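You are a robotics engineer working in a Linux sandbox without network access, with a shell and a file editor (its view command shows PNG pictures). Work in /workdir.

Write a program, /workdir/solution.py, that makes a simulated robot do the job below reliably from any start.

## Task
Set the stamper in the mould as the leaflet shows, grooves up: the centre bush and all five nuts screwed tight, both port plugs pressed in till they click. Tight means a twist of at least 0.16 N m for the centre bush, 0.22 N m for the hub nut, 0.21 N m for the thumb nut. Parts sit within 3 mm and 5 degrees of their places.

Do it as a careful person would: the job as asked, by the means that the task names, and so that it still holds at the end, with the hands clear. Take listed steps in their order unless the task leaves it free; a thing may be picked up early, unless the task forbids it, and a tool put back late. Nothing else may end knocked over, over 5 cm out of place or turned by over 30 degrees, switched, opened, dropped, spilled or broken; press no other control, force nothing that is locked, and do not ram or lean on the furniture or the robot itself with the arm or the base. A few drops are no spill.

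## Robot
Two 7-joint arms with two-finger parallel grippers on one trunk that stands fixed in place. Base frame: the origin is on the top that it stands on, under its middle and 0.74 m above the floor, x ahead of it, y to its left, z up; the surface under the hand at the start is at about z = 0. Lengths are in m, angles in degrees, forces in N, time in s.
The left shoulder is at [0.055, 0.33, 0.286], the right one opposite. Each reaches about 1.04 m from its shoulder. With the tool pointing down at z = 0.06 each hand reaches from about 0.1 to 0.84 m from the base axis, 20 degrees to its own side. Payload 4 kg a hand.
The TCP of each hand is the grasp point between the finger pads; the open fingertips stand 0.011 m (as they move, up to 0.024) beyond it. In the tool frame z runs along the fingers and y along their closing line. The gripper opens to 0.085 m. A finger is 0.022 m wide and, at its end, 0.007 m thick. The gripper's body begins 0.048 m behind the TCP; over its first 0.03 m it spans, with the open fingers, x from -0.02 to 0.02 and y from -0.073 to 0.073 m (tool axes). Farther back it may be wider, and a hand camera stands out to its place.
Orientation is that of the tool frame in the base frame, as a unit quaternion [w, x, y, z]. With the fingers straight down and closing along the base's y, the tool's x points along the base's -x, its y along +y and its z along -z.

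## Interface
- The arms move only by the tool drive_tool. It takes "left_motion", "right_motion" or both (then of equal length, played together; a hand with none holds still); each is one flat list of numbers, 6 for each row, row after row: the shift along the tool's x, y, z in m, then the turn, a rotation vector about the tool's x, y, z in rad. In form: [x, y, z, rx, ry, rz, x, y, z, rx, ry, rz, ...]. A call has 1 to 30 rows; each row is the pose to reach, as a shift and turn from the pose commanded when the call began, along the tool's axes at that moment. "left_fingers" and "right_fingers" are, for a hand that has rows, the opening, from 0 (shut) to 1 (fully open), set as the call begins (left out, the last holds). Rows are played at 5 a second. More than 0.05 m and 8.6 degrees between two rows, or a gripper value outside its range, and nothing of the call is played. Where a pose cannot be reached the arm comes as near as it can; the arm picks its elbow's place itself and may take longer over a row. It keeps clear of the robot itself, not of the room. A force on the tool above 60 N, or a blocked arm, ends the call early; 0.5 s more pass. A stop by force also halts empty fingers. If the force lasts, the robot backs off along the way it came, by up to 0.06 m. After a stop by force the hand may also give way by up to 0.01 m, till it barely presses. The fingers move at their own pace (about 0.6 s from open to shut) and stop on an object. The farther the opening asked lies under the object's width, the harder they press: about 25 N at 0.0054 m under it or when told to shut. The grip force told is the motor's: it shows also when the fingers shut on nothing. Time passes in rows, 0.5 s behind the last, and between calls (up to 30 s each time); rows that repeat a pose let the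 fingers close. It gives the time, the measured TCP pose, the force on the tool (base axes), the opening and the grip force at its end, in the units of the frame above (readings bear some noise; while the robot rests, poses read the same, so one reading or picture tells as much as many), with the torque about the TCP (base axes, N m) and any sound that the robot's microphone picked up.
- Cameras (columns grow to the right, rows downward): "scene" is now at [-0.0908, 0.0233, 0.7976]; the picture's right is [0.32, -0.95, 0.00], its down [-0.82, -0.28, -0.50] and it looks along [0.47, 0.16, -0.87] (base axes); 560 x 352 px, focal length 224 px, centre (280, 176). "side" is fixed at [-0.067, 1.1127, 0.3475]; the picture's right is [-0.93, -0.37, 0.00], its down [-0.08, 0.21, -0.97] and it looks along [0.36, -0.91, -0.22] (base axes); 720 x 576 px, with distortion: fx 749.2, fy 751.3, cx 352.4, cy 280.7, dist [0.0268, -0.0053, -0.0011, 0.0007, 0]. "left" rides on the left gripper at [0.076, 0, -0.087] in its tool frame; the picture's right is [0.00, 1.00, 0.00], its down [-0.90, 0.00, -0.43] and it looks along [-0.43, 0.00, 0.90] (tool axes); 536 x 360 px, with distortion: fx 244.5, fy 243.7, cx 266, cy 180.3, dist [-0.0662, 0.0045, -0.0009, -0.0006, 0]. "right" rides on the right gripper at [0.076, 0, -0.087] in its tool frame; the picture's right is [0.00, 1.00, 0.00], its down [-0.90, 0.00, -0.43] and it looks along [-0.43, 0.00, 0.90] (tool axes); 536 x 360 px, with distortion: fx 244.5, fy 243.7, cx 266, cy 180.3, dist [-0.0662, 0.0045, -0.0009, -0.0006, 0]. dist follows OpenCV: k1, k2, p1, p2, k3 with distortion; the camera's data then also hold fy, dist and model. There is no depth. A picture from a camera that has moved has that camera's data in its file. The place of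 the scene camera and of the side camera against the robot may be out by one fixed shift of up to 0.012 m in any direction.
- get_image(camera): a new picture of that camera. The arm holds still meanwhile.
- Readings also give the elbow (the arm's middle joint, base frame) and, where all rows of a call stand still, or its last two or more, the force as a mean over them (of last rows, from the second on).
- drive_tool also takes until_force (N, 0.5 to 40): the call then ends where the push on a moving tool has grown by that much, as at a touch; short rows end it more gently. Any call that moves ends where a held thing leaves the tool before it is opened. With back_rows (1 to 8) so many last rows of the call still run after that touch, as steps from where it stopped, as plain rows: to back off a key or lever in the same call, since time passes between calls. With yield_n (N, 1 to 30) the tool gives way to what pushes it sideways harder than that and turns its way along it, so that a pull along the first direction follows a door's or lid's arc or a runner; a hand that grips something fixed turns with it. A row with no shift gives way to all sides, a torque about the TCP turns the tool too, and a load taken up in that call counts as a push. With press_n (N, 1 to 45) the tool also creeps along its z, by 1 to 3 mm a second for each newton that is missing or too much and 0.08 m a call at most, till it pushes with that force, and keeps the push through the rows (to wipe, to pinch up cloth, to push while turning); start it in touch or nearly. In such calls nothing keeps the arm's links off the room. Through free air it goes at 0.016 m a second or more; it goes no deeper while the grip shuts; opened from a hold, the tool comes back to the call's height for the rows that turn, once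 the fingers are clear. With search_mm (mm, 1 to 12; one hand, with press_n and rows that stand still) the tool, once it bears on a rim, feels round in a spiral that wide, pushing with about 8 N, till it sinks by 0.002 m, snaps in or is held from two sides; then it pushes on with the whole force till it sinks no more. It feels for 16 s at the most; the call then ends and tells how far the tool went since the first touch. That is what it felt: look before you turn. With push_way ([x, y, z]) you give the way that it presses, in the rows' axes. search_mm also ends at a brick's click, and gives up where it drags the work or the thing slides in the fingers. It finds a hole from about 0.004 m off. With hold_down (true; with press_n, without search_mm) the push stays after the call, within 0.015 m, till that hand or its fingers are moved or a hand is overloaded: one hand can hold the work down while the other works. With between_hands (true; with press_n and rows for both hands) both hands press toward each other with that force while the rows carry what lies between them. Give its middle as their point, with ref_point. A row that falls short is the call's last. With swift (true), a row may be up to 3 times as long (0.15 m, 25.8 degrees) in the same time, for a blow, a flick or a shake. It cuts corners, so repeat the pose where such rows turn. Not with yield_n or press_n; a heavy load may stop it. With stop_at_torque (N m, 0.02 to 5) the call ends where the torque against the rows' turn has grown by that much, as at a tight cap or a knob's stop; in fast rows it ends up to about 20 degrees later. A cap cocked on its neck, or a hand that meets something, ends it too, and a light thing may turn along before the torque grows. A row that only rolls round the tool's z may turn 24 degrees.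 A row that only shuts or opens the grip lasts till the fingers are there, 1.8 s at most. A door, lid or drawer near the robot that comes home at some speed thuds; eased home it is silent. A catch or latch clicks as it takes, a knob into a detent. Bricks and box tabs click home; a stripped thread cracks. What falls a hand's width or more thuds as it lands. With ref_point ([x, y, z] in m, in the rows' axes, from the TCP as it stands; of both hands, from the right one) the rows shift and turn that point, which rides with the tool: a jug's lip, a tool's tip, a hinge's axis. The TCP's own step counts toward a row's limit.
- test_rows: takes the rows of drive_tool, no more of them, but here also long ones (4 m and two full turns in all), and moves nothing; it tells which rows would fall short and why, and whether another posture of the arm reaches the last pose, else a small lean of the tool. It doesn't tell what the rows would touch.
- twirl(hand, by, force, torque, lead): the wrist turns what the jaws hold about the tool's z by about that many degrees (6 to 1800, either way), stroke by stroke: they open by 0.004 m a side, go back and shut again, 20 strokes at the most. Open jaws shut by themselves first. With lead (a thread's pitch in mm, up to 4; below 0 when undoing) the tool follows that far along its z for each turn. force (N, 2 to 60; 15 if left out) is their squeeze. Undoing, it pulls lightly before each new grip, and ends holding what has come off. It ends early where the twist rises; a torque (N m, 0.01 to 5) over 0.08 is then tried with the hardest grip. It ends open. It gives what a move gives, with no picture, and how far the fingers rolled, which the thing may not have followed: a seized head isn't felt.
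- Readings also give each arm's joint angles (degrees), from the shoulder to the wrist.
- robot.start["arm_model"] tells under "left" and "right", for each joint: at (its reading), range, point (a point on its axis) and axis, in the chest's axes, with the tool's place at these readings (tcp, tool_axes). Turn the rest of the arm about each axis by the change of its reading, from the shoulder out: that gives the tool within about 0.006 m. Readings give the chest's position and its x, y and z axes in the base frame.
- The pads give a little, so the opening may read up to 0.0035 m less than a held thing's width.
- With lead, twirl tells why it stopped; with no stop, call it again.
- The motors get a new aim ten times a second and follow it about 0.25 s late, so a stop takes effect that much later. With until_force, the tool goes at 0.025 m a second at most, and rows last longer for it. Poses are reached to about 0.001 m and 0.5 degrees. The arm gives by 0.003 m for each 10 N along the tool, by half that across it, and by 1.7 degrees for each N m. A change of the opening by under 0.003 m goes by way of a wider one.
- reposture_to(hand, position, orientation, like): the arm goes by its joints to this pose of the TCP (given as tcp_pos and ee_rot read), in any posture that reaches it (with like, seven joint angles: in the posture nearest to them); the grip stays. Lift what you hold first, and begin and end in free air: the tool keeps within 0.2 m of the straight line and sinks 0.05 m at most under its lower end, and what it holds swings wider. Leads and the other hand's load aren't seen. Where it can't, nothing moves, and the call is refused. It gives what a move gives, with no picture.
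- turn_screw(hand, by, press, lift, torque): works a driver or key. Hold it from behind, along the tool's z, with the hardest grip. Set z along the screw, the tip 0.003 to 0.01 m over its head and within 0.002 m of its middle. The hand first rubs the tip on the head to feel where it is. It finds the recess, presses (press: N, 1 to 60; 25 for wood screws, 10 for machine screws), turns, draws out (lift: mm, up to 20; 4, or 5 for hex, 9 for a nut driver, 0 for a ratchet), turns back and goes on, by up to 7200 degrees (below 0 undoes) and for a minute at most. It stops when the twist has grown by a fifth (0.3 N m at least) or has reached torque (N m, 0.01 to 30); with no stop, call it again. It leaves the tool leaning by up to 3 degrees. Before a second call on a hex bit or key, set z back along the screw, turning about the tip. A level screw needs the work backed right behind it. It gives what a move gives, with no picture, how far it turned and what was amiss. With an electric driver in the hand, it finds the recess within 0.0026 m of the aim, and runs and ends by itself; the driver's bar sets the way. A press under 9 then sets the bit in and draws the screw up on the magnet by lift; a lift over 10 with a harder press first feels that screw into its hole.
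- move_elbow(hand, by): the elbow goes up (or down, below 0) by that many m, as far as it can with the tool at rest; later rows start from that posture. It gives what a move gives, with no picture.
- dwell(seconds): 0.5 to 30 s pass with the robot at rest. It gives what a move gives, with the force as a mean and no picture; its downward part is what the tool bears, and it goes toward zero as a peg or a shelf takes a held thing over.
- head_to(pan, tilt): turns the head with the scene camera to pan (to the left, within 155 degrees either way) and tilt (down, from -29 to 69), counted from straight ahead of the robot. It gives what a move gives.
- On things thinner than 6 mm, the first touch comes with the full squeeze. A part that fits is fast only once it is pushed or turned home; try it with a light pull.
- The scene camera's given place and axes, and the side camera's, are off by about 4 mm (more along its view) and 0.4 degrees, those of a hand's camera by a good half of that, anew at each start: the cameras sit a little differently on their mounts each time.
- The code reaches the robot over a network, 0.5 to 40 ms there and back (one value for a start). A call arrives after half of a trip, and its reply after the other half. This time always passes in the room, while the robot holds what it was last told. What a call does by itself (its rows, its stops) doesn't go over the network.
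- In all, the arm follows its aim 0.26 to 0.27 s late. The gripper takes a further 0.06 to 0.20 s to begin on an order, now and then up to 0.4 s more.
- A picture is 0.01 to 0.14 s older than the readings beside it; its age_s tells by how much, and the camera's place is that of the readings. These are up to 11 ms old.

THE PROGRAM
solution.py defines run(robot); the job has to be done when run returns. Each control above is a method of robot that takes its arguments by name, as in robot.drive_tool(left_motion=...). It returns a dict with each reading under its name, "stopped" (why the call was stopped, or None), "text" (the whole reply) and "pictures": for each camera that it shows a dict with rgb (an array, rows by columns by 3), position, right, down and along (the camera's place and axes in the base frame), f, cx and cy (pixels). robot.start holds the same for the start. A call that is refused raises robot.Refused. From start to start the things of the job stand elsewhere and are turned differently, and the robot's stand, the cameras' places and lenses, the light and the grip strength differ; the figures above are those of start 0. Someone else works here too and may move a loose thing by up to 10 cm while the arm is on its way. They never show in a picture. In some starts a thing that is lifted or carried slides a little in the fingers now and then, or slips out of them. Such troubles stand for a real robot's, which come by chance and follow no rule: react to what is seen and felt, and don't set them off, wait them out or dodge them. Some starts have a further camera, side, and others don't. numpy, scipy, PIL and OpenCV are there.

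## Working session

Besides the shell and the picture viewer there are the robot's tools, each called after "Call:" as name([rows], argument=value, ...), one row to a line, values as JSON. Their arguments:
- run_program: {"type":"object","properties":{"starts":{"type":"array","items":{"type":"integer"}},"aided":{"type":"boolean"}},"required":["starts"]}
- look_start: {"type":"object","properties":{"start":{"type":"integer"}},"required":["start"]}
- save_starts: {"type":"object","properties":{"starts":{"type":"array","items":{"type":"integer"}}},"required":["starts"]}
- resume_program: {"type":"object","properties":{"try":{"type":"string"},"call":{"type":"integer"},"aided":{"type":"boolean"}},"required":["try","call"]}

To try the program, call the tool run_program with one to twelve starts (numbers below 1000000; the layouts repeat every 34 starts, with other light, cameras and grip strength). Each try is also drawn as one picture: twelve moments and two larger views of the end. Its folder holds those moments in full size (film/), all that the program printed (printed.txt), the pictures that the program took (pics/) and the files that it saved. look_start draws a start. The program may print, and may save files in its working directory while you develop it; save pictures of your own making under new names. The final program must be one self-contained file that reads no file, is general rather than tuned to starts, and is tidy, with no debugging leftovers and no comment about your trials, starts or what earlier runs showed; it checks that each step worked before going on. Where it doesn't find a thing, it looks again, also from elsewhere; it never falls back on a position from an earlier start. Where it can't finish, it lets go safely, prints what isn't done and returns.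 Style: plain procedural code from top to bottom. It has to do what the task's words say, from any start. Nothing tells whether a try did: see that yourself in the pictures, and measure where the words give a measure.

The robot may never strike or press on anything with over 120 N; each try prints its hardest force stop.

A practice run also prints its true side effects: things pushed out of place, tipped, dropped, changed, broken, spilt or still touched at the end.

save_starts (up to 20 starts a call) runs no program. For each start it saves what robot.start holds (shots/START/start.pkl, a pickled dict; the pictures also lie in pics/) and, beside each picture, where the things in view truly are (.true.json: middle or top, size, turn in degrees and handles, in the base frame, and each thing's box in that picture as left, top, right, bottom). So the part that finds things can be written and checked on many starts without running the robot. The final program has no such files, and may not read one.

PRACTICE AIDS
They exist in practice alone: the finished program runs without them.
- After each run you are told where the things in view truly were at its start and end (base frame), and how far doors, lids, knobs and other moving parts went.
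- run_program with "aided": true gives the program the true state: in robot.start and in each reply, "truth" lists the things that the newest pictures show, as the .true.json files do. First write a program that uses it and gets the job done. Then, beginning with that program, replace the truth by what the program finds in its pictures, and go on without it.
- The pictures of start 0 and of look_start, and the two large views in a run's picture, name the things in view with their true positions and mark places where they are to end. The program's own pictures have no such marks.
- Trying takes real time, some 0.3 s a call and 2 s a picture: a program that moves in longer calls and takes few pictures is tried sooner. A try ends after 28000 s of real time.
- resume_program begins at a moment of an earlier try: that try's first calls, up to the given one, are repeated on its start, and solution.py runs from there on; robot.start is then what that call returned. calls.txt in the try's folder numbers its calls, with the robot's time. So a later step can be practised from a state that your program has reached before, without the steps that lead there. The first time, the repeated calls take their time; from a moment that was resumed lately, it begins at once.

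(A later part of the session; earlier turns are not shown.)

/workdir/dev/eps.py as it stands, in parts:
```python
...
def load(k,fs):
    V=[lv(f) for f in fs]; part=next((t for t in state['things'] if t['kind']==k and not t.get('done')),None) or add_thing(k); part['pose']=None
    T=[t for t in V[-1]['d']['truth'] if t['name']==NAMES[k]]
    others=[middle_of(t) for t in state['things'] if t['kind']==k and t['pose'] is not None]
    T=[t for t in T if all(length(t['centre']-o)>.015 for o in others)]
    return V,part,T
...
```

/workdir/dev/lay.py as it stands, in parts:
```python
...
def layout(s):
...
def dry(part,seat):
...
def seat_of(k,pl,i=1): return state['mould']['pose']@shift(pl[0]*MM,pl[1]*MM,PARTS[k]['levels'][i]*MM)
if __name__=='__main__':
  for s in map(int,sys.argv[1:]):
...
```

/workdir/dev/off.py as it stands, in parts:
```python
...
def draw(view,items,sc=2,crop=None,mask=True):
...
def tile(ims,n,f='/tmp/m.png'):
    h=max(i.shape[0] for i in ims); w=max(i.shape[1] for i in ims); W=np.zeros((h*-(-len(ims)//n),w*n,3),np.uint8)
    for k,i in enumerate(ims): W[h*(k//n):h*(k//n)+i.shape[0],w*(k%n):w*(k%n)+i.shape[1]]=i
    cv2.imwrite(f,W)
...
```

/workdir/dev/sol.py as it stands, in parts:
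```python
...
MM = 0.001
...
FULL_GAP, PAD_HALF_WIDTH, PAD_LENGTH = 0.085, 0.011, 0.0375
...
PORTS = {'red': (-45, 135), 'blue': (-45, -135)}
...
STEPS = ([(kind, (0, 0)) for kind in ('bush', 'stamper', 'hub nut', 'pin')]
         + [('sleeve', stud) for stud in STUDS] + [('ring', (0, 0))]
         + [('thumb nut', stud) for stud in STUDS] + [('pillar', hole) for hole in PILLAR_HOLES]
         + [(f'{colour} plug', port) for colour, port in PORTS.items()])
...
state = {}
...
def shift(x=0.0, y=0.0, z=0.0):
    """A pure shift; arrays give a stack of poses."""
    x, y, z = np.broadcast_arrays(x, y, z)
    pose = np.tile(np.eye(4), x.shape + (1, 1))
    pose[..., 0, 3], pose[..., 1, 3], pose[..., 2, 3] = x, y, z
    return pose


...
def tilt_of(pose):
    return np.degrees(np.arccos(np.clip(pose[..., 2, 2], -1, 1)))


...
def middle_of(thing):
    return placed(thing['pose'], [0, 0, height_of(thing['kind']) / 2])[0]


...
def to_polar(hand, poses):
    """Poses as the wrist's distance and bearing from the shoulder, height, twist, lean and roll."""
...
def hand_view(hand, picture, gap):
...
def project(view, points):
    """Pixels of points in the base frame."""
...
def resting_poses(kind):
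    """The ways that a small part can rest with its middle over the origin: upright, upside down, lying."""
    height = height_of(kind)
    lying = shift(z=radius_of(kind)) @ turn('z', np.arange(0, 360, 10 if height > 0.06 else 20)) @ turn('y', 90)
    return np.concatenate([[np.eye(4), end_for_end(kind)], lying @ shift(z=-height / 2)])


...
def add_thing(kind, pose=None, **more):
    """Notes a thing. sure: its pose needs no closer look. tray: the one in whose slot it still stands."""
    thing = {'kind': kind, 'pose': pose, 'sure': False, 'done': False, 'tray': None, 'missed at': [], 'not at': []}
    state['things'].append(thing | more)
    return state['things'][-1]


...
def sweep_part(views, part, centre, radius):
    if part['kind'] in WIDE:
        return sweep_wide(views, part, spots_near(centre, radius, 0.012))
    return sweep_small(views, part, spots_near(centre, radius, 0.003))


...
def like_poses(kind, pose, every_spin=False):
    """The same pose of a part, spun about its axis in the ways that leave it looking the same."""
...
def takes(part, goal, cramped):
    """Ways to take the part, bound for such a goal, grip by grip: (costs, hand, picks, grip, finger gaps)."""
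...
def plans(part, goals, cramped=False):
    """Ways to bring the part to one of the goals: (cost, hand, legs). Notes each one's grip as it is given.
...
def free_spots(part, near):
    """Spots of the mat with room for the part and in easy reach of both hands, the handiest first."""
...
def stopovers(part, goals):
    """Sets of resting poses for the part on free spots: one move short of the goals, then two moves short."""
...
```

Call:
run_program(starts=[106,107,108,109,110,111,112,113,114,115], aided=false)

```text
start 106: the program ran to its end; ended at 1775 s after 627 calls; force stops 0; side effects: none; picture: runs/028_start106/film.png
truly, at the start (base frame, m): guide pillar middle [0.185, 0.176, 0.053], turned 104.0 degrees; guide pillar middle [0.199, 0.118, 0.053], turned 104.0 degrees; nickel stamper middle [0.421, 0.042, 0.051], turned 76.0 degrees; centre pin middle [0.214, 0.06, 0.042], turned 104.0 degrees; clamp ring middle [0.441, -0.616, 0.031], turned -90.0 degrees; spacer sleeve middle [0.148, 0.115, 0.042], turned 104.0 degrees; spacer sleeve middle [0.161, 0.067, 0.042], turned 104.0 degrees; spacer sleeve middle [0.173, 0.018, 0.042], turned 104.0 degrees; spacer sleeve middle [0.185, -0.03, 0.042], turned 104.0 degrees; centre bush middle [0.233, 0.01, 0.053], turned 85.0 degrees; hub nut middle [0.272, -0.605, 0.033], turned 120.0 degrees; thumb nut middle [0.207, -0.496, 0.034], turned 95.0 degrees; thumb nut middle [0.212, -0.546, 0.034], turned 95.0 degrees; thumb nut middle [0.216, -0.596, 0.034], turned 95.0 degrees; thumb nut middle [0.22, -0.646, 0.034], turned 95.0 degrees; red port plug middle [0.195, -0.307, 0.017], turned 13.0 degrees
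truly, at the end (base frame, m): guide pillar middle [0.444, -0.134, 0.055], turned 54.0 degrees; guide pillar middle [0.444, -0.404, 0.055], turned 3.0 degrees; nickel stamper middle [0.36, -0.27, 0.065], turned 42.0 degrees; centre pin middle [0.359, -0.27, 0.066], turned 48.0 degrees; clamp ring middle [0.36, -0.27, 0.065], turned -90.0 degrees; spacer sleeve middle [0.277, -0.188, 0.044], turned 63.0 degrees; spacer sleeve middle [0.441, -0.351, 0.044], turned 43.0 degrees; spacer sleeve middle [0.278, -0.352, 0.044], turned 108.0 degrees; spacer sleeve middle [0.441, -0.188, 0.044], turned 124.0 degrees; centre bush middle [0.359, -0.27, 0.055], turned 39.0 degrees; hub nut middle [0.359, -0.27, 0.078], turned 135.0 degrees; thumb nut middle [0.441, -0.188, 0.079], turned 134.0 degrees; thumb nut middle [0.277, -0.352, 0.079], turned 116.0 degrees; thumb nut middle [0.441, -0.352, 0.079], turned 130.0 degrees; thumb nut middle [0.277, -0.188, 0.079], turned 174.0 degrees; red port plug middle [0.314, -0.135, 0.031], turned -77.0 degrees
The stamper is set.

start 107: the program ran to its end; ended at 2991 s after 1172 calls; force stops 0; side effects: none; picture: runs/028_start107/film.png
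truly, at the start (base frame, m): guide pillar middle [0.28, 0.5, 0.053], turned 82.0 degrees; guide pillar middle [0.272, 0.44, 0.053], turned 82.0 degrees; nickel stamper middle [0.471, 0.432, 0.051], turned 93.0 degrees; centre pin middle [0.264, 0.381, 0.042], turned 82.0 degrees; clamp ring middle [0.448, -0.21, 0.031], turned -87.0 degrees; spacer sleeve middle [0.224, 0.457, 0.042], turned 82.0 degrees; spacer sleeve middle [0.217, 0.408, 0.042], turned 82.0 degrees; spacer sleeve middle [0.21, 0.358, 0.042], turned 82.0 degrees; spacer sleeve middle [0.203, 0.308, 0.042], turned 82.0 degrees; centre bush middle [0.256, 0.311, 0.053], turned 82.0 degrees; hub nut middle [0.241, -0.361, 0.033], turned 58.0 degrees; thumb nut middle [0.232, -0.151, 0.034], turned 93.0 degrees; thumb nut middle [0.235, -0.201, 0.034], turned 93.0 degrees; thumb nut middle [0.237, -0.251, 0.034], turned 93.0 degrees; thumb nut middle [0.24, -0.3, 0.034], turned 93.0 degrees; red port plug middle [0.189, -0.154, 0.017], turned -129.0 degrees
truly, at the end (base frame, m): 
Stopped: the red plug is nowhere within sight and reach.
Not done: red plug, blue plug.

start 108: the program ran to its end; ended at 1807 s after 658 calls; force stops 0; side effects: none; picture: runs/028_start108/film.png
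truly, at the start (base frame, m): guide pillar middle [0.245, 0.617, 0.053], turned 76.0 degrees; guide pillar middle [0.231, 0.558, 0.053], turned 76.0 degrees; nickel stamper middle [0.446, 0.587, 0.051], turned 100.0 degrees; centre pin middle [0.217, 0.5, 0.042], turned 76.0 degrees; clamp ring middle [0.406, -0.068, 0.031], turned -94.0 degrees; spacer sleeve middle [0.185, 0.58, 0.042], turned 76.0 degrees; spacer sleeve middle [0.173, 0.531, 0.042], turned 76.0 degrees; spacer sleeve middle [0.162, 0.483, 0.042], turned 76.0 degrees; spacer sleeve middle [0.15, 0.434, 0.042], turned 76.0 degrees; centre bush middle [0.203, 0.432, 0.053], turned 76.0 degrees; hub nut middle [0.179, -0.021, 0.033], turned 99.0 degrees; thumb nut middle [0.12, 0.021, 0.034], turned 99.0 degrees; thumb nut middle [0.127, -0.029, 0.034], turned 99.0 degrees; thumb nut middle [0.135, -0.078, 0.034], turned 99.0 degrees; thumb nut middle [0.142, -0.128, 0.034], turned 99.0 degrees; red port plug middle [0.141, -0.254, 0.017], turned 139.0 degrees
truly, at the end (base frame, m): guide pillar middle [0.444, 0.365, 0.055], turned 46.0 degrees; guide pillar middle [0.444, 0.095, 0.055], turned -14.0 degrees; nickel stamper middle [0.359, 0.23, 0.065], turned 50.0 degrees; centre pin middle [0.359, 0.23, 0.066], turned 16.0 degrees; clamp ring middle [0.359, 0.23, 0.065], turned -90.0 degrees; spacer sleeve middle [0.277, 0.312, 0.044], turned 46.0 degrees; spacer sleeve middle [0.441, 0.148, 0.044], turned -3.0 degrees; spacer sleeve middle [0.277, 0.148, 0.044], turned 53.0 degrees; spacer sleeve middle [0.441, 0.313, 0.044], turned 97.0 degrees; centre bush middle [0.359, 0.23, 0.055], turned 26.0 degrees; hub nut middle [0.359, 0.23, 0.078], turned 109.0 degrees; thumb nut middle [0.441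, 0.312, 0.079], turned 147.0 degrees; thumb nut middle [0.277, 0.148, 0.079], turned 122.0 degrees; thumb nut middle [0.441, 0.148, 0.079], turned 120.0 degrees; thumb nut middle [0.277, 0.312, 0.079], turned 144.0 degrees; red port plug middle [0.751, -0.228, 0.011], turned -141.0 degrees
Stopped: the red plug is nowhere within sight and reach.
Not done: red plug, blue plug.

start 109: the program ran to its end; ended at 2172 s after 758 calls; force stops 0; side effects: none; picture: runs/028_start109/film.png
truly, at the start (base frame, m): guide pillar middle [0.277, 0.639, 0.053], turned 86.0 degrees; guide pillar middle [0.272, 0.579, 0.053], turned 86.0 degrees; nickel stamper middle [0.429, 0.514, 0.051], turned 91.0 degrees; centre pin middle [0.267, 0.519, 0.042], turned 86.0 degrees; clamp ring middle [0.37, -0.042, 0.031], turned -95.0 degrees; spacer sleeve middle [0.223, 0.593, 0.042], turned 86.0 degrees; spacer sleeve middle [0.219, 0.543, 0.042], turned 86.0 degrees; spacer sleeve middle [0.215, 0.493, 0.042], turned 86.0 degrees; spacer sleeve middle [0.211, 0.443, 0.042], turned 86.0 degrees; centre bush middle [0.264, 0.449, 0.053], turned 86.0 degrees; hub nut middle [0.184, -0.009, 0.033], turned 93.0 degrees; thumb nut middle [0.13, 0.038, 0.034], turned 93.0 degrees; thumb nut middle [0.132, -0.012, 0.034], turned 93.0 degrees; thumb nut middle [0.135, -0.062, 0.034], turned 93.0 degrees; thumb nut middle [0.138, -0.112, 0.034], turned 93.0 degrees; red port plug middle [0.18, 0.108, 0.017], turned -151.0 degrees
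truly, at the end (base frame, m): guide pillar middle [0.444, 0.365, 0.055], turned 56.0 degrees; guide pillar middle [0.445, 0.095, 0.055], turned -5.0 degrees; nickel stamper middle [0.36, 0.23, 0.065], turned 61.0 degrees; centre pin middle [0.359, 0.23, 0.066], turned 15.0 degrees; clamp ring middle [0.359, 0.231, 0.065], turned -90.0 degrees; spacer sleeve middle [0.277, 0.312, 0.044], turned 78.0 degrees; spacer sleeve middle [0.442, 0.148, 0.044], turned 3.0 degrees; spacer sleeve middle [0.277, 0.148, 0.044], turned 36.0 degrees; spacer sleeve middle [0.442, 0.312, 0.044], turned 86.0 degrees; centre bush middle [0.359, 0.23, 0.055], turned 49.0 degrees; hub nut middle [0.359, 0.23, 0.078], turned 99.0 degrees; thumb nut middle [0.441, 0.312, 0.079], turned -163.0 degrees; thumb nut middle [0.277, 0.148, 0.079], turned 119.0 degrees; thumb nut middle [0.441, 0.148, 0.079], turned 131.0 degrees; thumb nut middle [0.277, 0.312, 0.079], turned 154.0 degrees; red port plug middle [0.314, 0.365, 0.031], turned -75.0 degrees
The stamper is set.

start 110: the program ran to its end; ended at 1705 s after 560 calls; force stops 0; side effects: none; picture: runs/028_start110/film.png
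truly, at the start (base frame, m): guide pillar middle [0.251, 0.406, 0.053], turned 89.0 degrees; guide pillar middle [0.25, 0.346, 0.053], turned 89.0 degrees; nickel stamper middle [0.404, 0.204, 0.051], turned 87.0 degrees; centre pin middle [0.248, 0.286, 0.042], turned 89.0 degrees; clamp ring middle [0.435, -0.418, 0.031], turned -83.0 degrees; spacer sleeve middle [0.2, 0.357, 0.042], turned 89.0 degrees; spacer sleeve middle [0.199, 0.307, 0.042], turned 89.0 degrees; spacer sleeve middle [0.197, 0.257, 0.042], turned 89.0 degrees; spacer sleeve middle [0.196, 0.207, 0.042], turned 89.0 degrees; centre bush middle [0.256, 0.237, 0.053], turned 164.0 degrees; hub nut middle [0.238, -0.358, 0.033], turned 91.0 degrees; thumb nut middle [0.186, -0.308, 0.034], turned 91.0 degrees; thumb nut middle [0.186, -0.358, 0.034], turned 91.0 degrees; thumb nut middle [0.187, -0.408, 0.034], turned 91.0 degrees; thumb nut middle [0.188, -0.458, 0.034], turned 91.0 degrees; red port plug middle [0.235, -0.567, 0.017], turned 172.0 degrees
truly, at the end (base frame, m): guide pillar middle [0.394, 0.064, 0.055], turned 29.0 degrees; guide pillar middle [0.394, -0.205, 0.055], turned 39.0 degrees; nickel stamper middle [0.309, -0.07, 0.065], turned 47.0 degrees; centre pin middle [0.309, -0.07, 0.066], turned 42.0 degrees; clamp ring middle [0.309, -0.07, 0.065], turned 0.0 degrees; spacer sleeve middle [0.227, 0.012, 0.044], turned 49.0 degrees; spacer sleeve middle [0.391, -0.152, 0.044], turned 39.0 degrees; spacer sleeve middle [0.227, -0.152, 0.044], turned -170.0 degrees; spacer sleeve middle [0.392, 0.012, 0.044], turned 28.0 degrees; centre bush middle [0.309, -0.07, 0.055], turned 137.0 degrees; hub nut middle [0.309, -0.07, 0.078], turned 60.0 degrees; thumb nut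 middle [0.391, 0.012, 0.079], turned 85.0 degrees; thumb nut middle [0.227, -0.152, 0.079], turned 80.0 degrees; thumb nut middle [0.391, -0.152, 0.079], turned 34.0 degrees; thumb nut middle [0.227, 0.012, 0.079], turned 162.0 degrees; red port plug middle [0.264, 0.065, 0.031], turned -37.0 degrees
The stamper is set.

start 111: the program ran to its end; ended at 1944 s after 706 calls; force stops 0; side effects: none; picture: runs/028_start111/film.png
truly, at the start (base frame, m): guide pillar middle [0.183, 0.636, 0.053], turned 97.0 degrees; guide pillar middle [0.191, 0.577, 0.053], turned 97.0 degrees; nickel stamper middle [0.375, 0.582, 0.051], turned 98.0 degrees; centre pin middle [0.198, 0.517, 0.042], turned 97.0 degrees; clamp ring middle [0.433, -0.091, 0.031], turned -97.0 degrees; spacer sleeve middle [0.14, 0.58, 0.042], turned 97.0 degrees; spacer sleeve middle [0.146, 0.531, 0.042], turned 97.0 degrees; spacer sleeve middle [0.152, 0.481, 0.042], turned 97.0 degrees; spacer sleeve middle [0.159, 0.431, 0.042], turned 97.0 degrees; centre bush middle [0.209, 0.448, 0.053], turned 97.0 degrees; hub nut middle [0.169, 0.043, 0.033], turned 108.0 degrees; thumb nut middle [0.104, 0.074, 0.034], turned 108.0 degrees; thumb nut middle [0.12, 0.026, 0.034], turned 108.0 degrees; thumb nut middle [0.135, -0.021, 0.034], turned 108.0 degrees; thumb nut middle [0.151, -0.069, 0.034], turned 108.0 degrees; red port plug middle [0.144, -0.18, 0.017], turned -92.0 degrees
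truly, at the end (base frame, m): guide pillar middle [0.444, 0.365, 0.055], turned 57.0 degrees; guide pillar middle [0.444, 0.095, 0.055], turned -3.0 degrees; nickel stamper middle [0.359, 0.23, 0.065], turned 38.0 degrees; centre pin middle [0.359, 0.23, 0.066], turned 32.0 degrees; clamp ring middle [0.359, 0.23, 0.065], turned -90.0 degrees; spacer sleeve middle [0.277, 0.312, 0.044], turned 127.0 degrees; spacer sleeve middle [0.441, 0.148, 0.044], turned 7.0 degrees; spacer sleeve middle [0.278, 0.148, 0.044], turned 107.0 degrees; spacer sleeve middle [0.441, 0.313, 0.044], turned -43.0 degrees; centre bush middle [0.359, 0.23, 0.055], turned 49.0 degrees; hub nut middle [0.359, 0.23, 0.078], turned 86.0 degrees; thumb nut middle [0.441, 0.312, 0.079], turned -159.0 degrees; thumb nut middle [0.277, 0.148, 0.079], turned 89.0 degrees; thumb nut middle [0.441, 0.148, 0.079], turned 140.0 degrees; thumb nut middle [0.277, 0.312, 0.079], turned 146.0 degrees; red port plug middle [0.314, 0.365, 0.031], turned -61.0 degrees
The stamper is set.

start 112: the program ran to its end; ended at 1708 s after 545 calls; force stops 0; side effects: none; picture: runs/028_start112/film.png
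truly, at the start (base frame, m): guide pillar middle [0.235, 0.197, 0.053], turned 65.0 degrees; guide pillar middle [0.21, 0.142, 0.053], turned 65.0 degrees; nickel stamper middle [0.484, 0.178, 0.051], turned 94.0 degrees; centre pin middle [0.184, 0.088, 0.042], turned 65.0 degrees; clamp ring middle [0.438, -0.478, 0.031], turned -88.0 degrees; spacer sleeve middle [0.169, 0.173, 0.042], turned 65.0 degrees; spacer sleeve middle [0.148, 0.127, 0.042], turned 65.0 degrees; spacer sleeve middle [0.126, 0.082, 0.042], turned 65.0 degrees; spacer sleeve middle [0.105, 0.037, 0.042], turned 65.0 degrees; centre bush middle [0.157, 0.024, 0.053], turned 65.0 degrees; hub nut middle [0.281, -0.44, 0.033], turned 90.0 degrees; thumb nut middle [0.229, -0.39, 0.034], turned 90.0 degrees; thumb nut middle [0.229, -0.44, 0.034], turned 90.0 degrees; thumb nut middle [0.229, -0.49, 0.034], turned 90.0 degrees; thumb nut middle [0.229, -0.54, 0.034], turned 90.0 degrees; red port plug middle [0.307, -0.643, 0.017], turned 117.0 degrees
truly, at the end (base frame, m): guide pillar middle [0.444, -0.035, 0.055], turned 37.0 degrees; guide pillar middle [0.444, -0.305, 0.055], turned 24.0 degrees; nickel stamper middle [0.359, -0.17, 0.065], turned 54.0 degrees; centre pin middle [0.359, -0.17, 0.066], turned 22.0 degrees; clamp ring middle [0.358, -0.17, 0.065], turned -90.0 degrees; spacer sleeve middle [0.278, -0.088, 0.044], turned 43.0 degrees; spacer sleeve middle [0.441, -0.252, 0.044], turned -46.0 degrees; spacer sleeve middle [0.278, -0.252, 0.044], turned 25.0 degrees; spacer sleeve middle [0.441, -0.087, 0.044], turned 53.0 degrees; centre bush middle [0.359, -0.17, 0.055], turned 78.0 degrees; hub nut middle [0.359, -0.17, 0.078], turned 100.0 degrees; thumb nut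 middle [0.441, -0.088, 0.079], turned 109.0 degrees; thumb nut middle [0.277, -0.252, 0.079], turned 85.0 degrees; thumb nut middle [0.441, -0.252, 0.079], turned 113.0 degrees; thumb nut middle [0.277, -0.088, 0.079], turned 173.0 degrees; red port plug middle [0.314, -0.035, 0.031], turned -93.0 degrees
The stamper is set.

start 113: the program ran to its end; ended at 1868 s after 672 calls; force stops 0; side effects: none; picture: runs/028_start113/film.png
truly, at the start (base frame, m): guide pillar middle [0.24, 0.207, 0.053], turned 65.0 degrees; guide pillar middle [0.214, 0.153, 0.053], turned 65.0 degrees; nickel stamper middle [0.455, 0.136, 0.051], turned 87.0 degrees; centre pin middle [0.188, 0.098, 0.042], turned 65.0 degrees; clamp ring middle [0.449, -0.48, 0.031], turned -90.0 degrees; spacer sleeve middle [0.173, 0.183, 0.042], turned 65.0 degrees; spacer sleeve middle [0.151, 0.138, 0.042], turned 65.0 degrees; spacer sleeve middle [0.13, 0.093, 0.042], turned 65.0 degrees; spacer sleeve middle [0.108, 0.048, 0.042], turned 65.0 degrees; centre bush middle [0.19, 0.235, 0.053], turned -72.0 degrees; hub nut middle [0.292, -0.464, 0.033], turned 93.0 degrees; thumb nut middle [0.237, -0.416, 0.034], turned 93.0 degrees; thumb nut middle [0.24, -0.466, 0.034], turned 93.0 degrees; thumb nut middle [0.242, -0.516, 0.034], turned 93.0 degrees; thumb nut middle [0.245, -0.566, 0.034], turned 93.0 degrees; red port plug middle [0.169, -0.339, 0.017], turned -154.0 degrees
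truly, at the end (base frame, m): guide pillar middle [0.443, -0.035, 0.055], turned 42.0 degrees; guide pillar middle [0.444, -0.304, 0.055], turned -32.0 degrees; nickel stamper middle [0.359, -0.171, 0.065], turned 57.0 degrees; centre pin middle [0.359, -0.17, 0.066], turned 23.0 degrees; clamp ring middle [0.359, -0.17, 0.065], turned -90.0 degrees; spacer sleeve middle [0.277, -0.088, 0.044], turned 37.0 degrees; spacer sleeve middle [0.442, -0.252, 0.044], turned -35.0 degrees; spacer sleeve middle [0.278, -0.252, 0.044], turned 8.0 degrees; spacer sleeve middle [0.441, -0.088, 0.044], turned 64.0 degrees; centre bush middle [0.359, -0.17, 0.055], turned -90.0 degrees; hub nut middle [0.359, -0.17, 0.078], turned 135.0 degrees; thumb nut middle [0.441, -0.088, 0.079], turned 125.0 degrees; thumb nut middle [0.277, -0.252, 0.079], turned 137.0 degrees; thumb nut middle [0.441, -0.252, 0.079], turned 142.0 degrees; thumb nut middle [0.277, -0.088, 0.079], turned 139.0 degrees; red port plug middle [0.314, -0.035, 0.031], turned -54.0 degrees
The stamper is set.

start 114: the program ran to its end; ended at 1645 s after 546 calls; force stops 0; side effects: none; picture: runs/028_start114/film.png
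truly, at the start (base frame, m): guide pillar middle [0.233, 0.511, 0.053], turned 87.0 degrees; guide pillar middle [0.23, 0.451, 0.053], turned 87.0 degrees; nickel stamper middle [0.423, 0.371, 0.051], turned 113.0 degrees; centre pin middle [0.226, 0.391, 0.042], turned 87.0 degrees; clamp ring middle [0.437, -0.275, 0.031], turned -90.0 degrees; spacer sleeve middle [0.18, 0.464, 0.042], turned 87.0 degrees; spacer sleeve middle [0.177, 0.414, 0.042], turned 87.0 degrees; spacer sleeve middle [0.175, 0.364, 0.042], turned 87.0 degrees; spacer sleeve middle [0.172, 0.314, 0.042], turned 87.0 degrees; centre bush middle [0.224, 0.321, 0.053], turned 87.0 degrees; hub nut middle [0.262, -0.178, 0.033], turned 90.0 degrees; thumb nut middle [0.21, -0.128, 0.034], turned 90.0 degrees; thumb nut middle [0.21, -0.178, 0.034], turned 90.0 degrees; thumb nut middle [0.21, -0.228, 0.034], turned 90.0 degrees; thumb nut middle [0.209, -0.278, 0.034], turned 90.0 degrees; red port plug middle [0.199, 0.013, 0.017], turned -162.0 degrees
truly, at the end (base frame, m): guide pillar middle [0.444, 0.215, 0.055], turned 17.0 degrees; guide pillar middle [0.445, -0.055, 0.055], turned 7.0 degrees; nickel stamper middle [0.359, 0.08, 0.065], turned 65.0 degrees; centre pin middle [0.359, 0.08, 0.066], turned 59.0 degrees; clamp ring middle [0.36, 0.079, 0.065], turned -90.0 degrees; spacer sleeve middle [0.276, 0.162, 0.044], turned 26.0 degrees; spacer sleeve middle [0.441, -0.002, 0.044], turned -34.0 degrees; spacer sleeve middle [0.277, -0.001, 0.044], turned 97.0 degrees; spacer sleeve middle [0.44, 0.162, 0.044], turned 116.0 degrees; centre bush middle [0.359, 0.08, 0.055], turned 63.0 degrees; hub nut middle [0.359, 0.08, 0.078], turned 84.0 degrees; thumb nut middle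 [0.441, 0.162, 0.079], turned 110.0 degrees; thumb nut middle [0.277, -0.002, 0.079], turned 92.0 degrees; thumb nut middle [0.441, -0.002, 0.079], turned 54.0 degrees; thumb nut middle [0.277, 0.162, 0.079], turned 97.0 degrees; red port plug middle [0.314, 0.215, 0.031], turned -111.0 degrees
The stamper is set.

start 115: the program ran to its end; ended at 1696 s after 562 calls; force stops 0; side effects: none; picture: runs/028_start115/film.png
truly, at the start (base frame, m): guide pillar middle [0.241, 0.266, 0.053], turned 80.0 degrees; guide pillar middle [0.231, 0.207, 0.053], turned 80.0 degrees; nickel stamper middle [0.481, 0.181, 0.051], turned 95.0 degrees; centre pin middle [0.221, 0.148, 0.042], turned 80.0 degrees; clamp ring middle [0.452, -0.474, 0.031], turned -91.0 degrees; spacer sleeve middle [0.184, 0.226, 0.042], turned 80.0 degrees; spacer sleeve middle [0.175, 0.176, 0.042], turned 80.0 degrees; spacer sleeve middle [0.166, 0.127, 0.042], turned 80.0 degrees; spacer sleeve middle [0.158, 0.078, 0.042], turned 80.0 degrees; centre bush middle [0.2, 0.278, 0.053], turned -12.0 degrees; hub nut middle [0.3, -0.496, 0.033], turned 90.0 degrees; thumb nut middle [0.248, -0.446, 0.034], turned 90.0 degrees; thumb nut middle [0.248, -0.496, 0.034], turned 90.0 degrees; thumb nut middle [0.248, -0.546, 0.034], turned 90.0 degrees; thumb nut middle [0.248, -0.596, 0.034], turned 90.0 degrees; red port plug middle [0.162, -0.584, 0.017], turned 129.0 degrees
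truly, at the end (base frame, m): guide pillar middle [0.444, -0.034, 0.055], turned 40.0 degrees; guide pillar middle [0.444, -0.305, 0.055], turned -20.0 degrees; nickel stamper middle [0.359, -0.169, 0.065], turned 76.0 degrees; centre pin middle [0.359, -0.17, 0.066], turned 34.0 degrees; clamp ring middle [0.36, -0.17, 0.065], turned 0.0 degrees; spacer sleeve middle [0.277, -0.088, 0.044], turned 39.0 degrees; spacer sleeve middle [0.441, -0.251, 0.044], turned -29.0 degrees; spacer sleeve middle [0.277, -0.252, 0.044], turned 20.0 degrees; spacer sleeve middle [0.441, -0.088, 0.044], turned 50.0 degrees; centre bush middle [0.359, -0.17, 0.055], turned -51.0 degrees; hub nut middle [0.359, -0.17, 0.078], turned 67.0 degrees; thumb nut middle [0.441, -0.088, 0.079], turned 113.0 degrees; thumb nut middle [0.277, -0.252, 0.079], turned 140.0 degrees; thumb nut middle [0.441, -0.252, 0.079], turned 132.0 degrees; thumb nut middle [0.277, -0.088, 0.079], turned 143.0 degrees; red port plug middle [0.314, -0.035, 0.031], turned -101.0 degrees
The stamper is set.
```

```bash
cd /workdir/runs; for s in 107 108; do echo == $s; ls 028_start$s; cat 028_start$s/printed.txt | head -5; ls 028_start$s/pics | wc -l; grep -n twirl 028_start$s/calls.txt | tail -1; done; cat 028_start108/pics/$(ls 028_start108/pics | grep json | tail -1); ls 028_start108/pics | grep png | tail -50 | tr '\n' ' '
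```

```text
== 107
calls.txt
film
film.png
pics
printed.txt
solution.py
Stopped: the red plug is nowhere within sight and reach.
Not done: red plug, blue plug.
624
456:456 1551.8 s twirl
== 108
calls.txt
film
film.png
pics
printed.txt
solution.py
Stopped: the red plug is nowhere within sight and reach.
Not done: red plug, blue plug.
342
414:414 1467.9 s twirl
{"position": [0.4449, 0.3651, 0.1483], "right": [0.0012, -1.0, 0.0041], "down": [-0.6372, 0.0024, 0.7707], "along": [-0.7707, -0.0036, -0.6372], "f": 244.5, "cx": 266.0, "cy": 180.3, "fy": 243.7, "dist": [-0.0662, 0.0045, -0.0009, -0.0006, 0], "model": "radial", "age_s": 0.049}545_left.png 548_left.png 551_left.png 555_left.png 559_left.png 562_left.png 565_left.png 570_left.png 573_left.png 576_left.png 579_left.png 581_left.png 584_left.png 586_left.png 589_left.png 592_left.png 595_left.png 598_right.png 604_right.png 607_right.png 610_right.png 613_right.png 616_right.png 619_right.png 622_right.png 624_right.png 627_right.png 630_right.png 632_left.png 638_left.png 641_left.png 644_left.png 647_right.png 652_right.png 655_right.png 658_right.png 663_left.png 667_left.png 671_left.png 674_left.png 677_left.png 679_left.png 682_left.png 685_left.png 688_left.png 691_left.png 694_left.png 697_left.png 700_left.png 703_left.png 
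```

View /workdir/runs/028_start107/film.png

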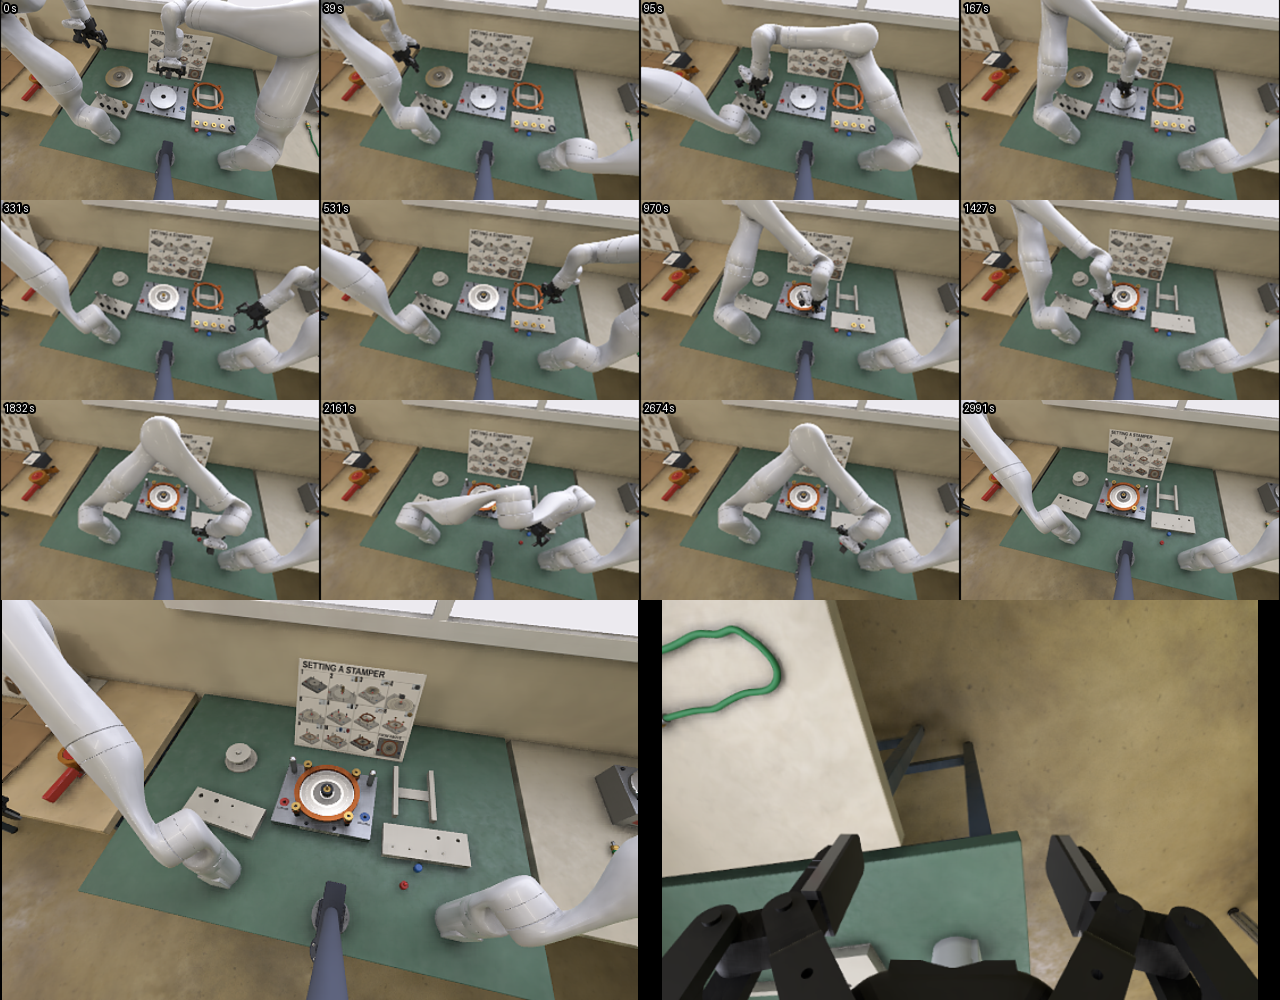

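```bash
cd /workdir/runs/028_start107; awk '$1>=456 && $1<=620 {printf "%s:%d:%s ", $1,$2,substr($4,1,3)}' calls.txt; echo; python3 - <<'E'
import json,glob,numpy as np
F=sorted(glob.glob('pics/*.json'),key=lambda f:int(f[5:].split('_')[0]))
o=[]
for f in F:
    n=int(f[5:].split('_')[0]); d=json.load(open(f))
    if 480<n<680 and 'scene' not in f:
        R=np.c_[d['right'],d['down'],d['along']]; M=np.array([[0,-0.90266,-0.43035],[1,0,0],[0,-0.43035,0.90266]]); T=R@M.T; p=np.array(d['position'])-T@[.0756,0,-.0869]
        o.append(f"{n}{f.split('_')[1][0]}({p[0]*1e3:.0f},{p[1]*1e3:.0f},{p[2]*1e3:.0f})")
print(' '.join(o))
E
```

```text
456:1551:twi 457:1551:get 458:1552:dri 459:1553:dri 460:1554:dri 461:1556:dri 462:1556:tes 463:1559:dri 464:1560:dri 465:1561:dri 466:1564:dri 467:1566:dri 468:1566:get 469:1567:dri 470:1568:tes 471:1571:dri 472:1571:get 473:1575:dri 474:1576:dri 475:1578:dri 476:1578:get 477:1578:tes 478:1581:dri 479:1581:get 480:1582:dri 481:1585:dri 482:1587:dri 483:1589:dri 484:1589:get 485:1589:tes 486:1591:dri 487:1591:get 488:1596:dri 489:1597:dri 490:1598:dri 491:1598:get 492:1599:tes 493:1603:dri 494:1603:get 495:1604:dri 496:1607:dri 497:1608:dri 498:1610:dri 499:1610:get 500:1610:tes 501:1613:dri 502:1613:get 503:1613:tes 504:1617:dri 505:1617:get 506:1617:tes 507:1621:dri 508:1625:dri 509:1625:get 510:1626:dri 511:1628:rep 512:1628:get 513:1628:tes 514:1631:dri 515:1631:get 516:1631:tes 517:1633:dri 518:1633:get 519:1633:tes 520:1638:dri 521:1638:get 522:1638:tes 523:1639:dri 524:1639:get 525:1643:tes 526:1645:dri 527:1645:get 528:1645:tes 529:1652:dri 530:1652:get 531:1652:tes 532:1657:dri 533:1657:get 534:1684:tes 535:1686:dri 536:1689:dri 537:1690:dri 538:1690:get 539:1691:dri 540:1693:dri 541:1693:tes 542:1694:dri 543:1694:get 544:1694:tes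 545:1698:dri 546:1698:get 547:1699:dri 548:1701:rep 549:1701:get 550:1701:tes 551:1704:dri 552:1704:get 553:1729:tes 554:1731:dri 555:1734:dri 556:1735:dri 557:1735:get 558:1737:dri 559:1738:dri 560:1738:tes 561:1740:dri 562:1740:get 563:1740:tes 564:1747:dri 565:1747:get 566:1748:dri 567:1751:rep 568:1751:get 569:1751:tes 570:1754:dri 571:1754:get 572:1779:tes 573:1781:dri 574:1784:dri 575:1785:dri 576:1785:get 577:1787:dri 578:1788:dri 579:1788:tes 580:1789:dri 581:1789:get 582:1789:tes 583:1793:dri 584:1793:get 585:1794:dri 586:1797:rep 587:1797:get 588:1797:tes 589:1800:dri 590:1804:dri 591:1804:get 592:1832:dri 593:1834:rep 594:1834:get 595:1835:tes 596:1836:dri 597:1839:dri 598:1840:dri 599:1840:get 600:1842:dri 601:1843:dri 602:1843:tes 603:1844:dri 604:1844:get 605:1844:tes 606:1851:dri 607:1851:get 608:1852:dri 609:1854:rep 610:1854:get 611:1854:tes 612:1858:dri 613:1858:get 614:1862:tes 615:1864:dri 616:1867:dri 617:1868:dri 618:1868:get 619:1869:dri 620:1871:dri 
483l(278,162,122) 488l(277,162,144) 494l(276,162,98) 498l(277,161,99) 503l(277,161,99) 514l(273,161,111) 518l(279,499,149) 522l(280,499,108) 525l(446,214,110) 530l(445,214,149) 533l(274,440,148) 537l(273,439,109) 540l(444,-57,112) 545l(445,-57,147) 548l(188,-153,90) 551l(187,-156,88) 555l(192,-156,88) 558l(192,-156,106) 561l(196,-152,169) 565l(229,-84,148) 568l(148,-230,157) 571l(252,-224,173) 574l(128,-186,87) 577l(134,-187,89) 580l(147,-201,84) 585l(131,-185,58) 590l(130,-183,89) 593l(130,-187,89) 596l(130,-187,97) 599l(153,-185,86) 605l(135,-180,58) 610l(134,-179,88) 613l(138,-180,89) 616l(138,-181,109) 619l(138,-176,88) 624l(137,-181,58) 629l(135,-179,88) 632l(136,-183,88) 635l(136,-183,102) 639l(140,-179,89) 643l(140,-180,110) 648l(141,-181,58) 653l(144,-178,87) 656l(141,-181,88) 659l(140,-182,104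) 662l(141,-176,88) 667l(139,-183,58) 672l(138,-180,88) 675l(138,-185,89) 679l(142,-181,88)
```

```bash
cd /workdir/dev; cat lay.py; cat > cr.py <<'E'
# cr.py run:start n n n ... [p=x,y,z] : pictures of a clean run
from off import *
def pic(run,n):
    f=glob.glob(f'/workdir/runs/{run}/pics/{n:03d}_*.json')[0]; d=json.load(open(f)); d['rgb']=cv2.imread(f[:-4]+'png')[...,::-1].copy(); return f.split('_')[-1][:-5],d
def cv(run,n,gap=FULL_GAP):
    h,d=pic(run,n); return hand_view(h,d,gap)
if __name__=='__main__':
    o=dict(a.split('=') for a in sys.argv if '=' in a); run=sys.argv[1].replace(':','_start'); ims=[]
    for n in [int(a) for a in sys.argv[2:] if '=' not in a]:
        v=cv(run,n); c=(project(v,np.array([o['p'].split(',')],float)*MM)[0],int(o.get('r',75))) if 'p' in o else None
        im=draw(v,[],float(o.get('s',1.4 if c else .6)),c,False); cv2.putText(im,str(n),(2,12),0,.45,(0,255,255)); ims.append(im)
    tile(ims,int(o.get('n',6 if 'p' in o else 4)))
E
python3 cr.py 028:107 548 574 577 580 585 590 593 599
```

```text
from off import *
import os
def mould_of(s):
    f='/workdir/dev/moulds.pkl'; D=pickle.load(open(f,'rb')) if os.path.exists(f) else {}
    if s not in D:
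        reset(); p=pickle.load(open(f'/workdir/shots/{s}/start.pkl','rb'))['pictures']['scene']; v=make_view(p,camera_pose(p))
        spots=np.column_stack(grid(np.arange(0.2,0.6,0.012),np.arange(-0.55,0.55,0.012),0))
        D[s]=sweep_large([v],state['mould'],shift(*spots.T),np.arange(-24,25,6),(8,8,0,0,0,3))[0]; pickle.dump(D,open(f,'wb'))
    return D[s]
def layout(s):
    M,sc=mould_of(s); reset(); T=json.load(open(f'/workdir/shots/{s}/pics/000_scene.true.json'))['things']
    M=shift(round((M[0,3]-.01)/.05)*.05+.01,round((M[1,3]-.03)/.05)*.05+.03); state['mould']['pose']=M; P={}
    for t in T:
        k=[a for a,b in NAMES.items() if b==t['name']][0]; c=t['centre']
        th=add_thing(k,shift(*c)@turn('z',t['yaw'])@turn('y',t['tilt'])@shift(z=-height_of(k)/2)); P.setdefault(k,[]).append(th)
    state['things']+=[dict(kind='sleeve tray',pose=P['sleeve'][1]['pose']@shift(0,-.025,-.0265)),dict(kind='nut tray',pose=P['thumb nut'][2]['pose']@shift(0,-.025,-.026))]
    for k in('ring','stamper'): p=P[k][0]['pose']; add_thing(k+' stand',shift(*p[:2,3])@turn('z',(yaw_of(p)+45)%90-45))
    add_thing('leaflet',M@shift(x=.22))
    for h in HANDS: state[h]['parked']=True
    return P
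def fake_travel(hand,goal,gap=None,then=()):
    if not routes(hand,state[hand]['pose'],goal,[gap or .03],state[hand]['load']): return False
    state[hand].update(pose=goal,parked=False); o=OTHER[hand]; state[o].update(parked=True,pose=from_polar(o,[.42,100*SIDE[o],.25,0,0,0])); state['then']=then; return True
sol.travel=fake_travel
def dry(part,seat):
    o=''; goals=like_poses(part['kind'],seat)
    for _ in range(4):
        for cramped,targets in ((c,t) for c in (False,True) if any(any(takes(part,r,c)) for r in resting_poses(part['kind'])[[0,-1]]) for t in itertools.chain([goals],stopovers(part,goals))):
            h=reach_for(part,targets,cramped)
            if h: break
        else: return o+'NONE'
        pick,place=state['then'][0][0],state['then'][2][0]; o+=f"{h[0].upper() if cramped else h[0]}{'e' if part['gaps'][0]!=PARTS[part['kind']]['width']*MM else ''}{180-tilt_of(pick):.0f}"
        part['pose']=place@part['in hand']; state[h]['pose']=above(place,.06)
        if targets is goals: return o
        o+=f'/{180-tilt_of(place):.0f}>'
    return o+'LOOP'
def seat_of(k,pl,i=1): return state['mould']['pose']@shift(pl[0]*MM,pl[1]*MM,PARTS[k]['levels'][i]*MM)
if __name__=='__main__':
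  for s in map(int,sys.argv[1:]):
    P=layout(s); t0=time.time(); o=f"{s} {state['mould']['pose'][:2,3]} {mould_of(s)[1]:.2f}"; last=None
    for k,pl in STEPS[:-1]:
        part=P[k].pop(); r=dry(part,seat_of(k,pl)); part['pose']=seat_of(k,pl,2)
        sp=PARTS[k]; H=part['pose']
        for tips,gap in [(placed(H,[0,0,(sp['zone'][0]+3.5)*MM])[0],sp['width']*MM)]*('thread' in sp)+[(placed(H,[-sp['bore']*MM,0,height_of(k)])[0],0)]*('thread' in sp or k=='pin' or 'plug' in k):
            try: h,p=come_over(part,tips,gap,.035); sl=posture(h,p[None])[0][0]; o+=f' {k}{pl}{h[0]}{sl:.1f}'*int(sl<5)
            except RuntimeError: o+=f' {k}{pl}:NOOVER'
        if len(r)>3 or r[0].isupper() or int(r[1:])>24: o+=f' {k}:{r}'
    print(o,round(time.time()-t0),'s',flush=True)
```

View /tmp/m.png

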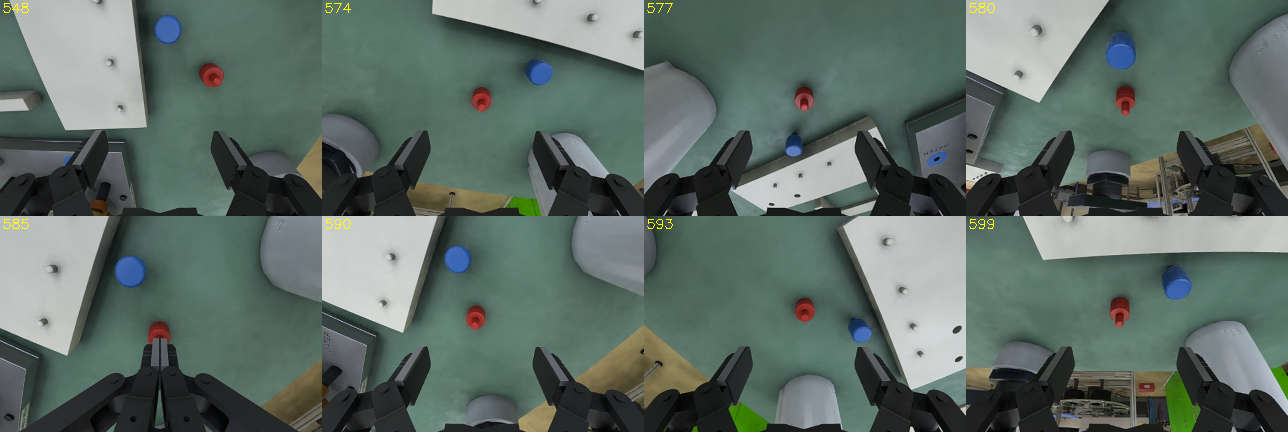

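```bash
cd /workdir/dev; cat > t21.py <<'E'
from lay import *
def late(s):
    P=layout(s)
    for k,pl in STEPS[:-2]:
        part=P[k].pop(); part.update(pose=seat_of(k,pl,2),done=True)
    return P['red plug'][0]
if __name__=='__main__':
    part=late(5); print('start tilt',tilt_of(part['pose']))
    add_thing('blue plug',shift(.177,-.21)); part['pose']=shift(.135,-.183)@resting_poses('red plug')[1]
    goals=like_poses('red plug',seat_of('red plug',PORTS['red']))
    print([ (s[:2]*1000).round() for s in free_spots(part,middle_of(part))])
    for c in (0,1): print([any(takes(part,r,c)) for r in resting_poses('red plug')[[0,-1]]])
    for T in stopovers(part,goals):
        P=part['pose']; r=next(plans(part,T),None); part['pose']=P
        print((T[0,:3,3]*1000).round(),round(tilt_of(T[0])),len(T),r and (round(r[0],1),r[1]))
    print(dry(part,seat_of('red plug',PORTS['red'])))
E
python3 t21.py; grep -h -A0 "" ../shots/5/pics/000_scene.true.json | python3 -c "import json,sys; print([t for t in json.load(sys.stdin)['things'] if 'plug' in t['name']])"
cd ../runs/028_start108; cat > /workdir/dev/P <<'E'
#!/usr/bin/env python3
# dev/P run n0 n1: TCP places of a clean run's pictures
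import json,glob,sys,os,numpy as np
os.chdir('/workdir/runs/'+sys.argv[1].replace(':','_start'))
F=sorted(glob.glob('pics/*.json'),key=lambda f:int(f[5:].split('_')[0])); o=[]
for f in F:
    n=int(f[5:].split('_')[0]); d=json.load(open(f))
    if int(sys.argv[2])<=n<=int(sys.argv[3]) and ('left' in f or 'right' in f):
        R=np.c_[d['right'],d['down'],d['along']]; M=np.array([[0,-0.90266,-0.43035],[1,0,0],[0,-0.43035,0.90266]]); T=R@M.T; p=np.array(d['position'])-T@[.0756,0,-.0869]
        o.append(f"{n}{f.split('_')[1][0]}({p[0]*1e3:.0f},{p[1]*1e3:.0f},{p[2]*1e3:.0f})")
print(' '.join(o))
E
chmod +x /workdir/dev/P; /workdir/dev/P 028:108 490 600;  awk '$1>=458 && $1<=520 {printf "%s:%d:%s ", $1,$2,substr($4,1,3)}' calls.txt
```

```text
start tilt 0.0
[array([180.,   0.]), array([180., 120.]), array([ 380., -360.]), array([360., 300.]), array([ 180., -440.]), array([ 500., -340.])]
[True, True]
[True, True]
[ 497. -357.   11.] 90 6 (np.float64(9.7), 'right')
[ 377. -377.   11.] 90 6 None
[ 167. -451.   11.] 90 2 None
[357. 317.  11.] 90 2 (np.float64(10.6), 'left')
[ 483. -340.   11.] 90 18 (np.float64(9.2), 'right')
[ 363. -360.   11.] 90 18 (np.float64(9.7), 'left')
[ 163. -440.   11.] 90 8 None
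[343. 300.  11.] 90 16 (np.float64(8.5), 'right')
[ 500. -340.   34.] 180 36 (np.float64(7.9), 'left')
r50/40>l45
[{'name': 'red port plug', 'centre': [0.189, -0.154, 0.017], 'size': [0.022, 0.021, 0.034], 'yaw': -129.0, 'tilt': 0, 'foot_top_z': [0.0, 0.034], 'box': [335, 217, 343, 225]}]
490l(445,363,150) 493l(232,556,149) 497l(232,557,109) 500l(443,94,110) 505l(443,93,148) 508l(149,-249,84) 517l(159,-237,80) 520l(159,-236,102) 523l(160,-266,84) 527l(159,-258,85) 532l(157,-258,55) 535l(157,-258,98) 538l(332,-216,40) 545l(340,-208,82) 548l(336,-212,81) 551l(339,-201,80) 555l(357,-195,73) 559l(357,-194,56) 562l(357,-194,91) 565l(548,-61,168) 570l(516,-28,143) 573l(516,-96,167) 576l(543,-140,151) 579l(429,-283,194) 581l(432,-283,196) 584l(438,91,235) 586l(439,90,234) 589l(570,-253,195) 592l(273,-123,195) 595l(538,124,291) 598r(-16,-743,263)
458:1529:dri 459:1530:dri 460:1532:dri 461:1532:get 462:1532:tes 463:1535:dri 464:1535:get 465:1535:tes 466:1535:tes 467:1535:tes 468:1535:tes 469:1535:tes 470:1535:tes 471:1535:tes 472:1540:dri 473:1540:get 474:1541:dri 475:1545:rep 476:1545:get 477:1545:tes 478:1549:dri 479:1549:get 480:1556:tes 481:1560:dri 482:1564:dri 483:1564:get 484:1568:dri 485:1569:dri 486:1570:dri 487:1570:get 488:1572:dri 489:1573:rep 490:1573:get 491:1573:tes 492:1576:dri 493:1576:get 494:1578:dri 495:1580:dri 496:1581:dri 497:1582:dri 498:1583:tes 499:1585:dri 500:1585:get 501:1585:tes 502:1589:dri 503:1589:get 504:1589:tes 505:1592:dri 506:1592:get 507:1595:tes 508:1598:dri 509:1602:dri 510:1602:get 511:1605:dri 512:1606:dri 513:1608:dri 514:1608:get 515:1609:dri 516:1612:rep 517:1612:get 518:1612:tes 519:1614:dri 520:1614:get 
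```

```bash
cd /workdir/dev; cat > /tmp/a.py <<'E'
from t21 import *
from cr import cv
part=late(5); add_thing('blue plug',shift(.177,-.21)); part['pose']=None
for ns in ((574,577,580),(590,593,599)):
    V=[cv('028_start107',n) for n in ns]
    R=sweep_part(V,part,np.array([.135,-.183,.017]),.04)
    print([(round(s,2),round(tilt_of(p)),(middle_of(dict(part,pose=p))*1000).round()) for p,s in R[:3]])
    part['pose']=R[0][0]; state['left'].update(pose=V[-1]['tool'],parked=False); print(to_polar('left',V[-1]['tool']))
    t=time.time(); print(dry(part,seat_of('red plug',PORTS['red'])),time.time()-t); part['pose']=None
E
PYTHONPATH=. python3 /tmp/a.py; ./P 028:107 1 110; python3 cr.py 028:108 508 527 535 538 545 551 555 559 562 565 570 576
```

```text
1l(415,454,335) 2r(371,52,251) 13l(376,129,163) 15l(376,129,163) 19l(356,7,163) 22l(301,80,163) 26r(-12,-742,264) 28l(301,80,163) 36r(370,162,164) 38r(370,163,164) 42r(380,23,162) 46r(303,99,163) 49r(453,-396,238) 53r(330,-457,217) 56r(190,-443,234) 60r(527,-188,259) 63r(114,-117,232) 65r(114,-116,234) 69r(426,-134,248) 73r(401,336,229) 76r(218,314,216) 80l(-13,743,264) 82r(216,314,215) 90l(539,431,247) 93l(175,469,234) 96l(126,639,233) 100l(182,645,236) 104l(257,310,130) 109l(258,310,115)Traceback (most recent call last):
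  File "/tmp/a.py", line 1, in <module>
    from t21 import *
  File "/workdir/dev/t21.py", line 1, in <module>
    from lay import *
  File "/workdir/dev/lay.py", line 1, in <module>
    from off import *
  File "/workdir/dev/off.py", line 2, in <module>
    from sol import *
  File "/workdir/dev/sol.py", line 9, in <module>
    import cv2
ModuleNotFoundError: No module named 'cv2'
```

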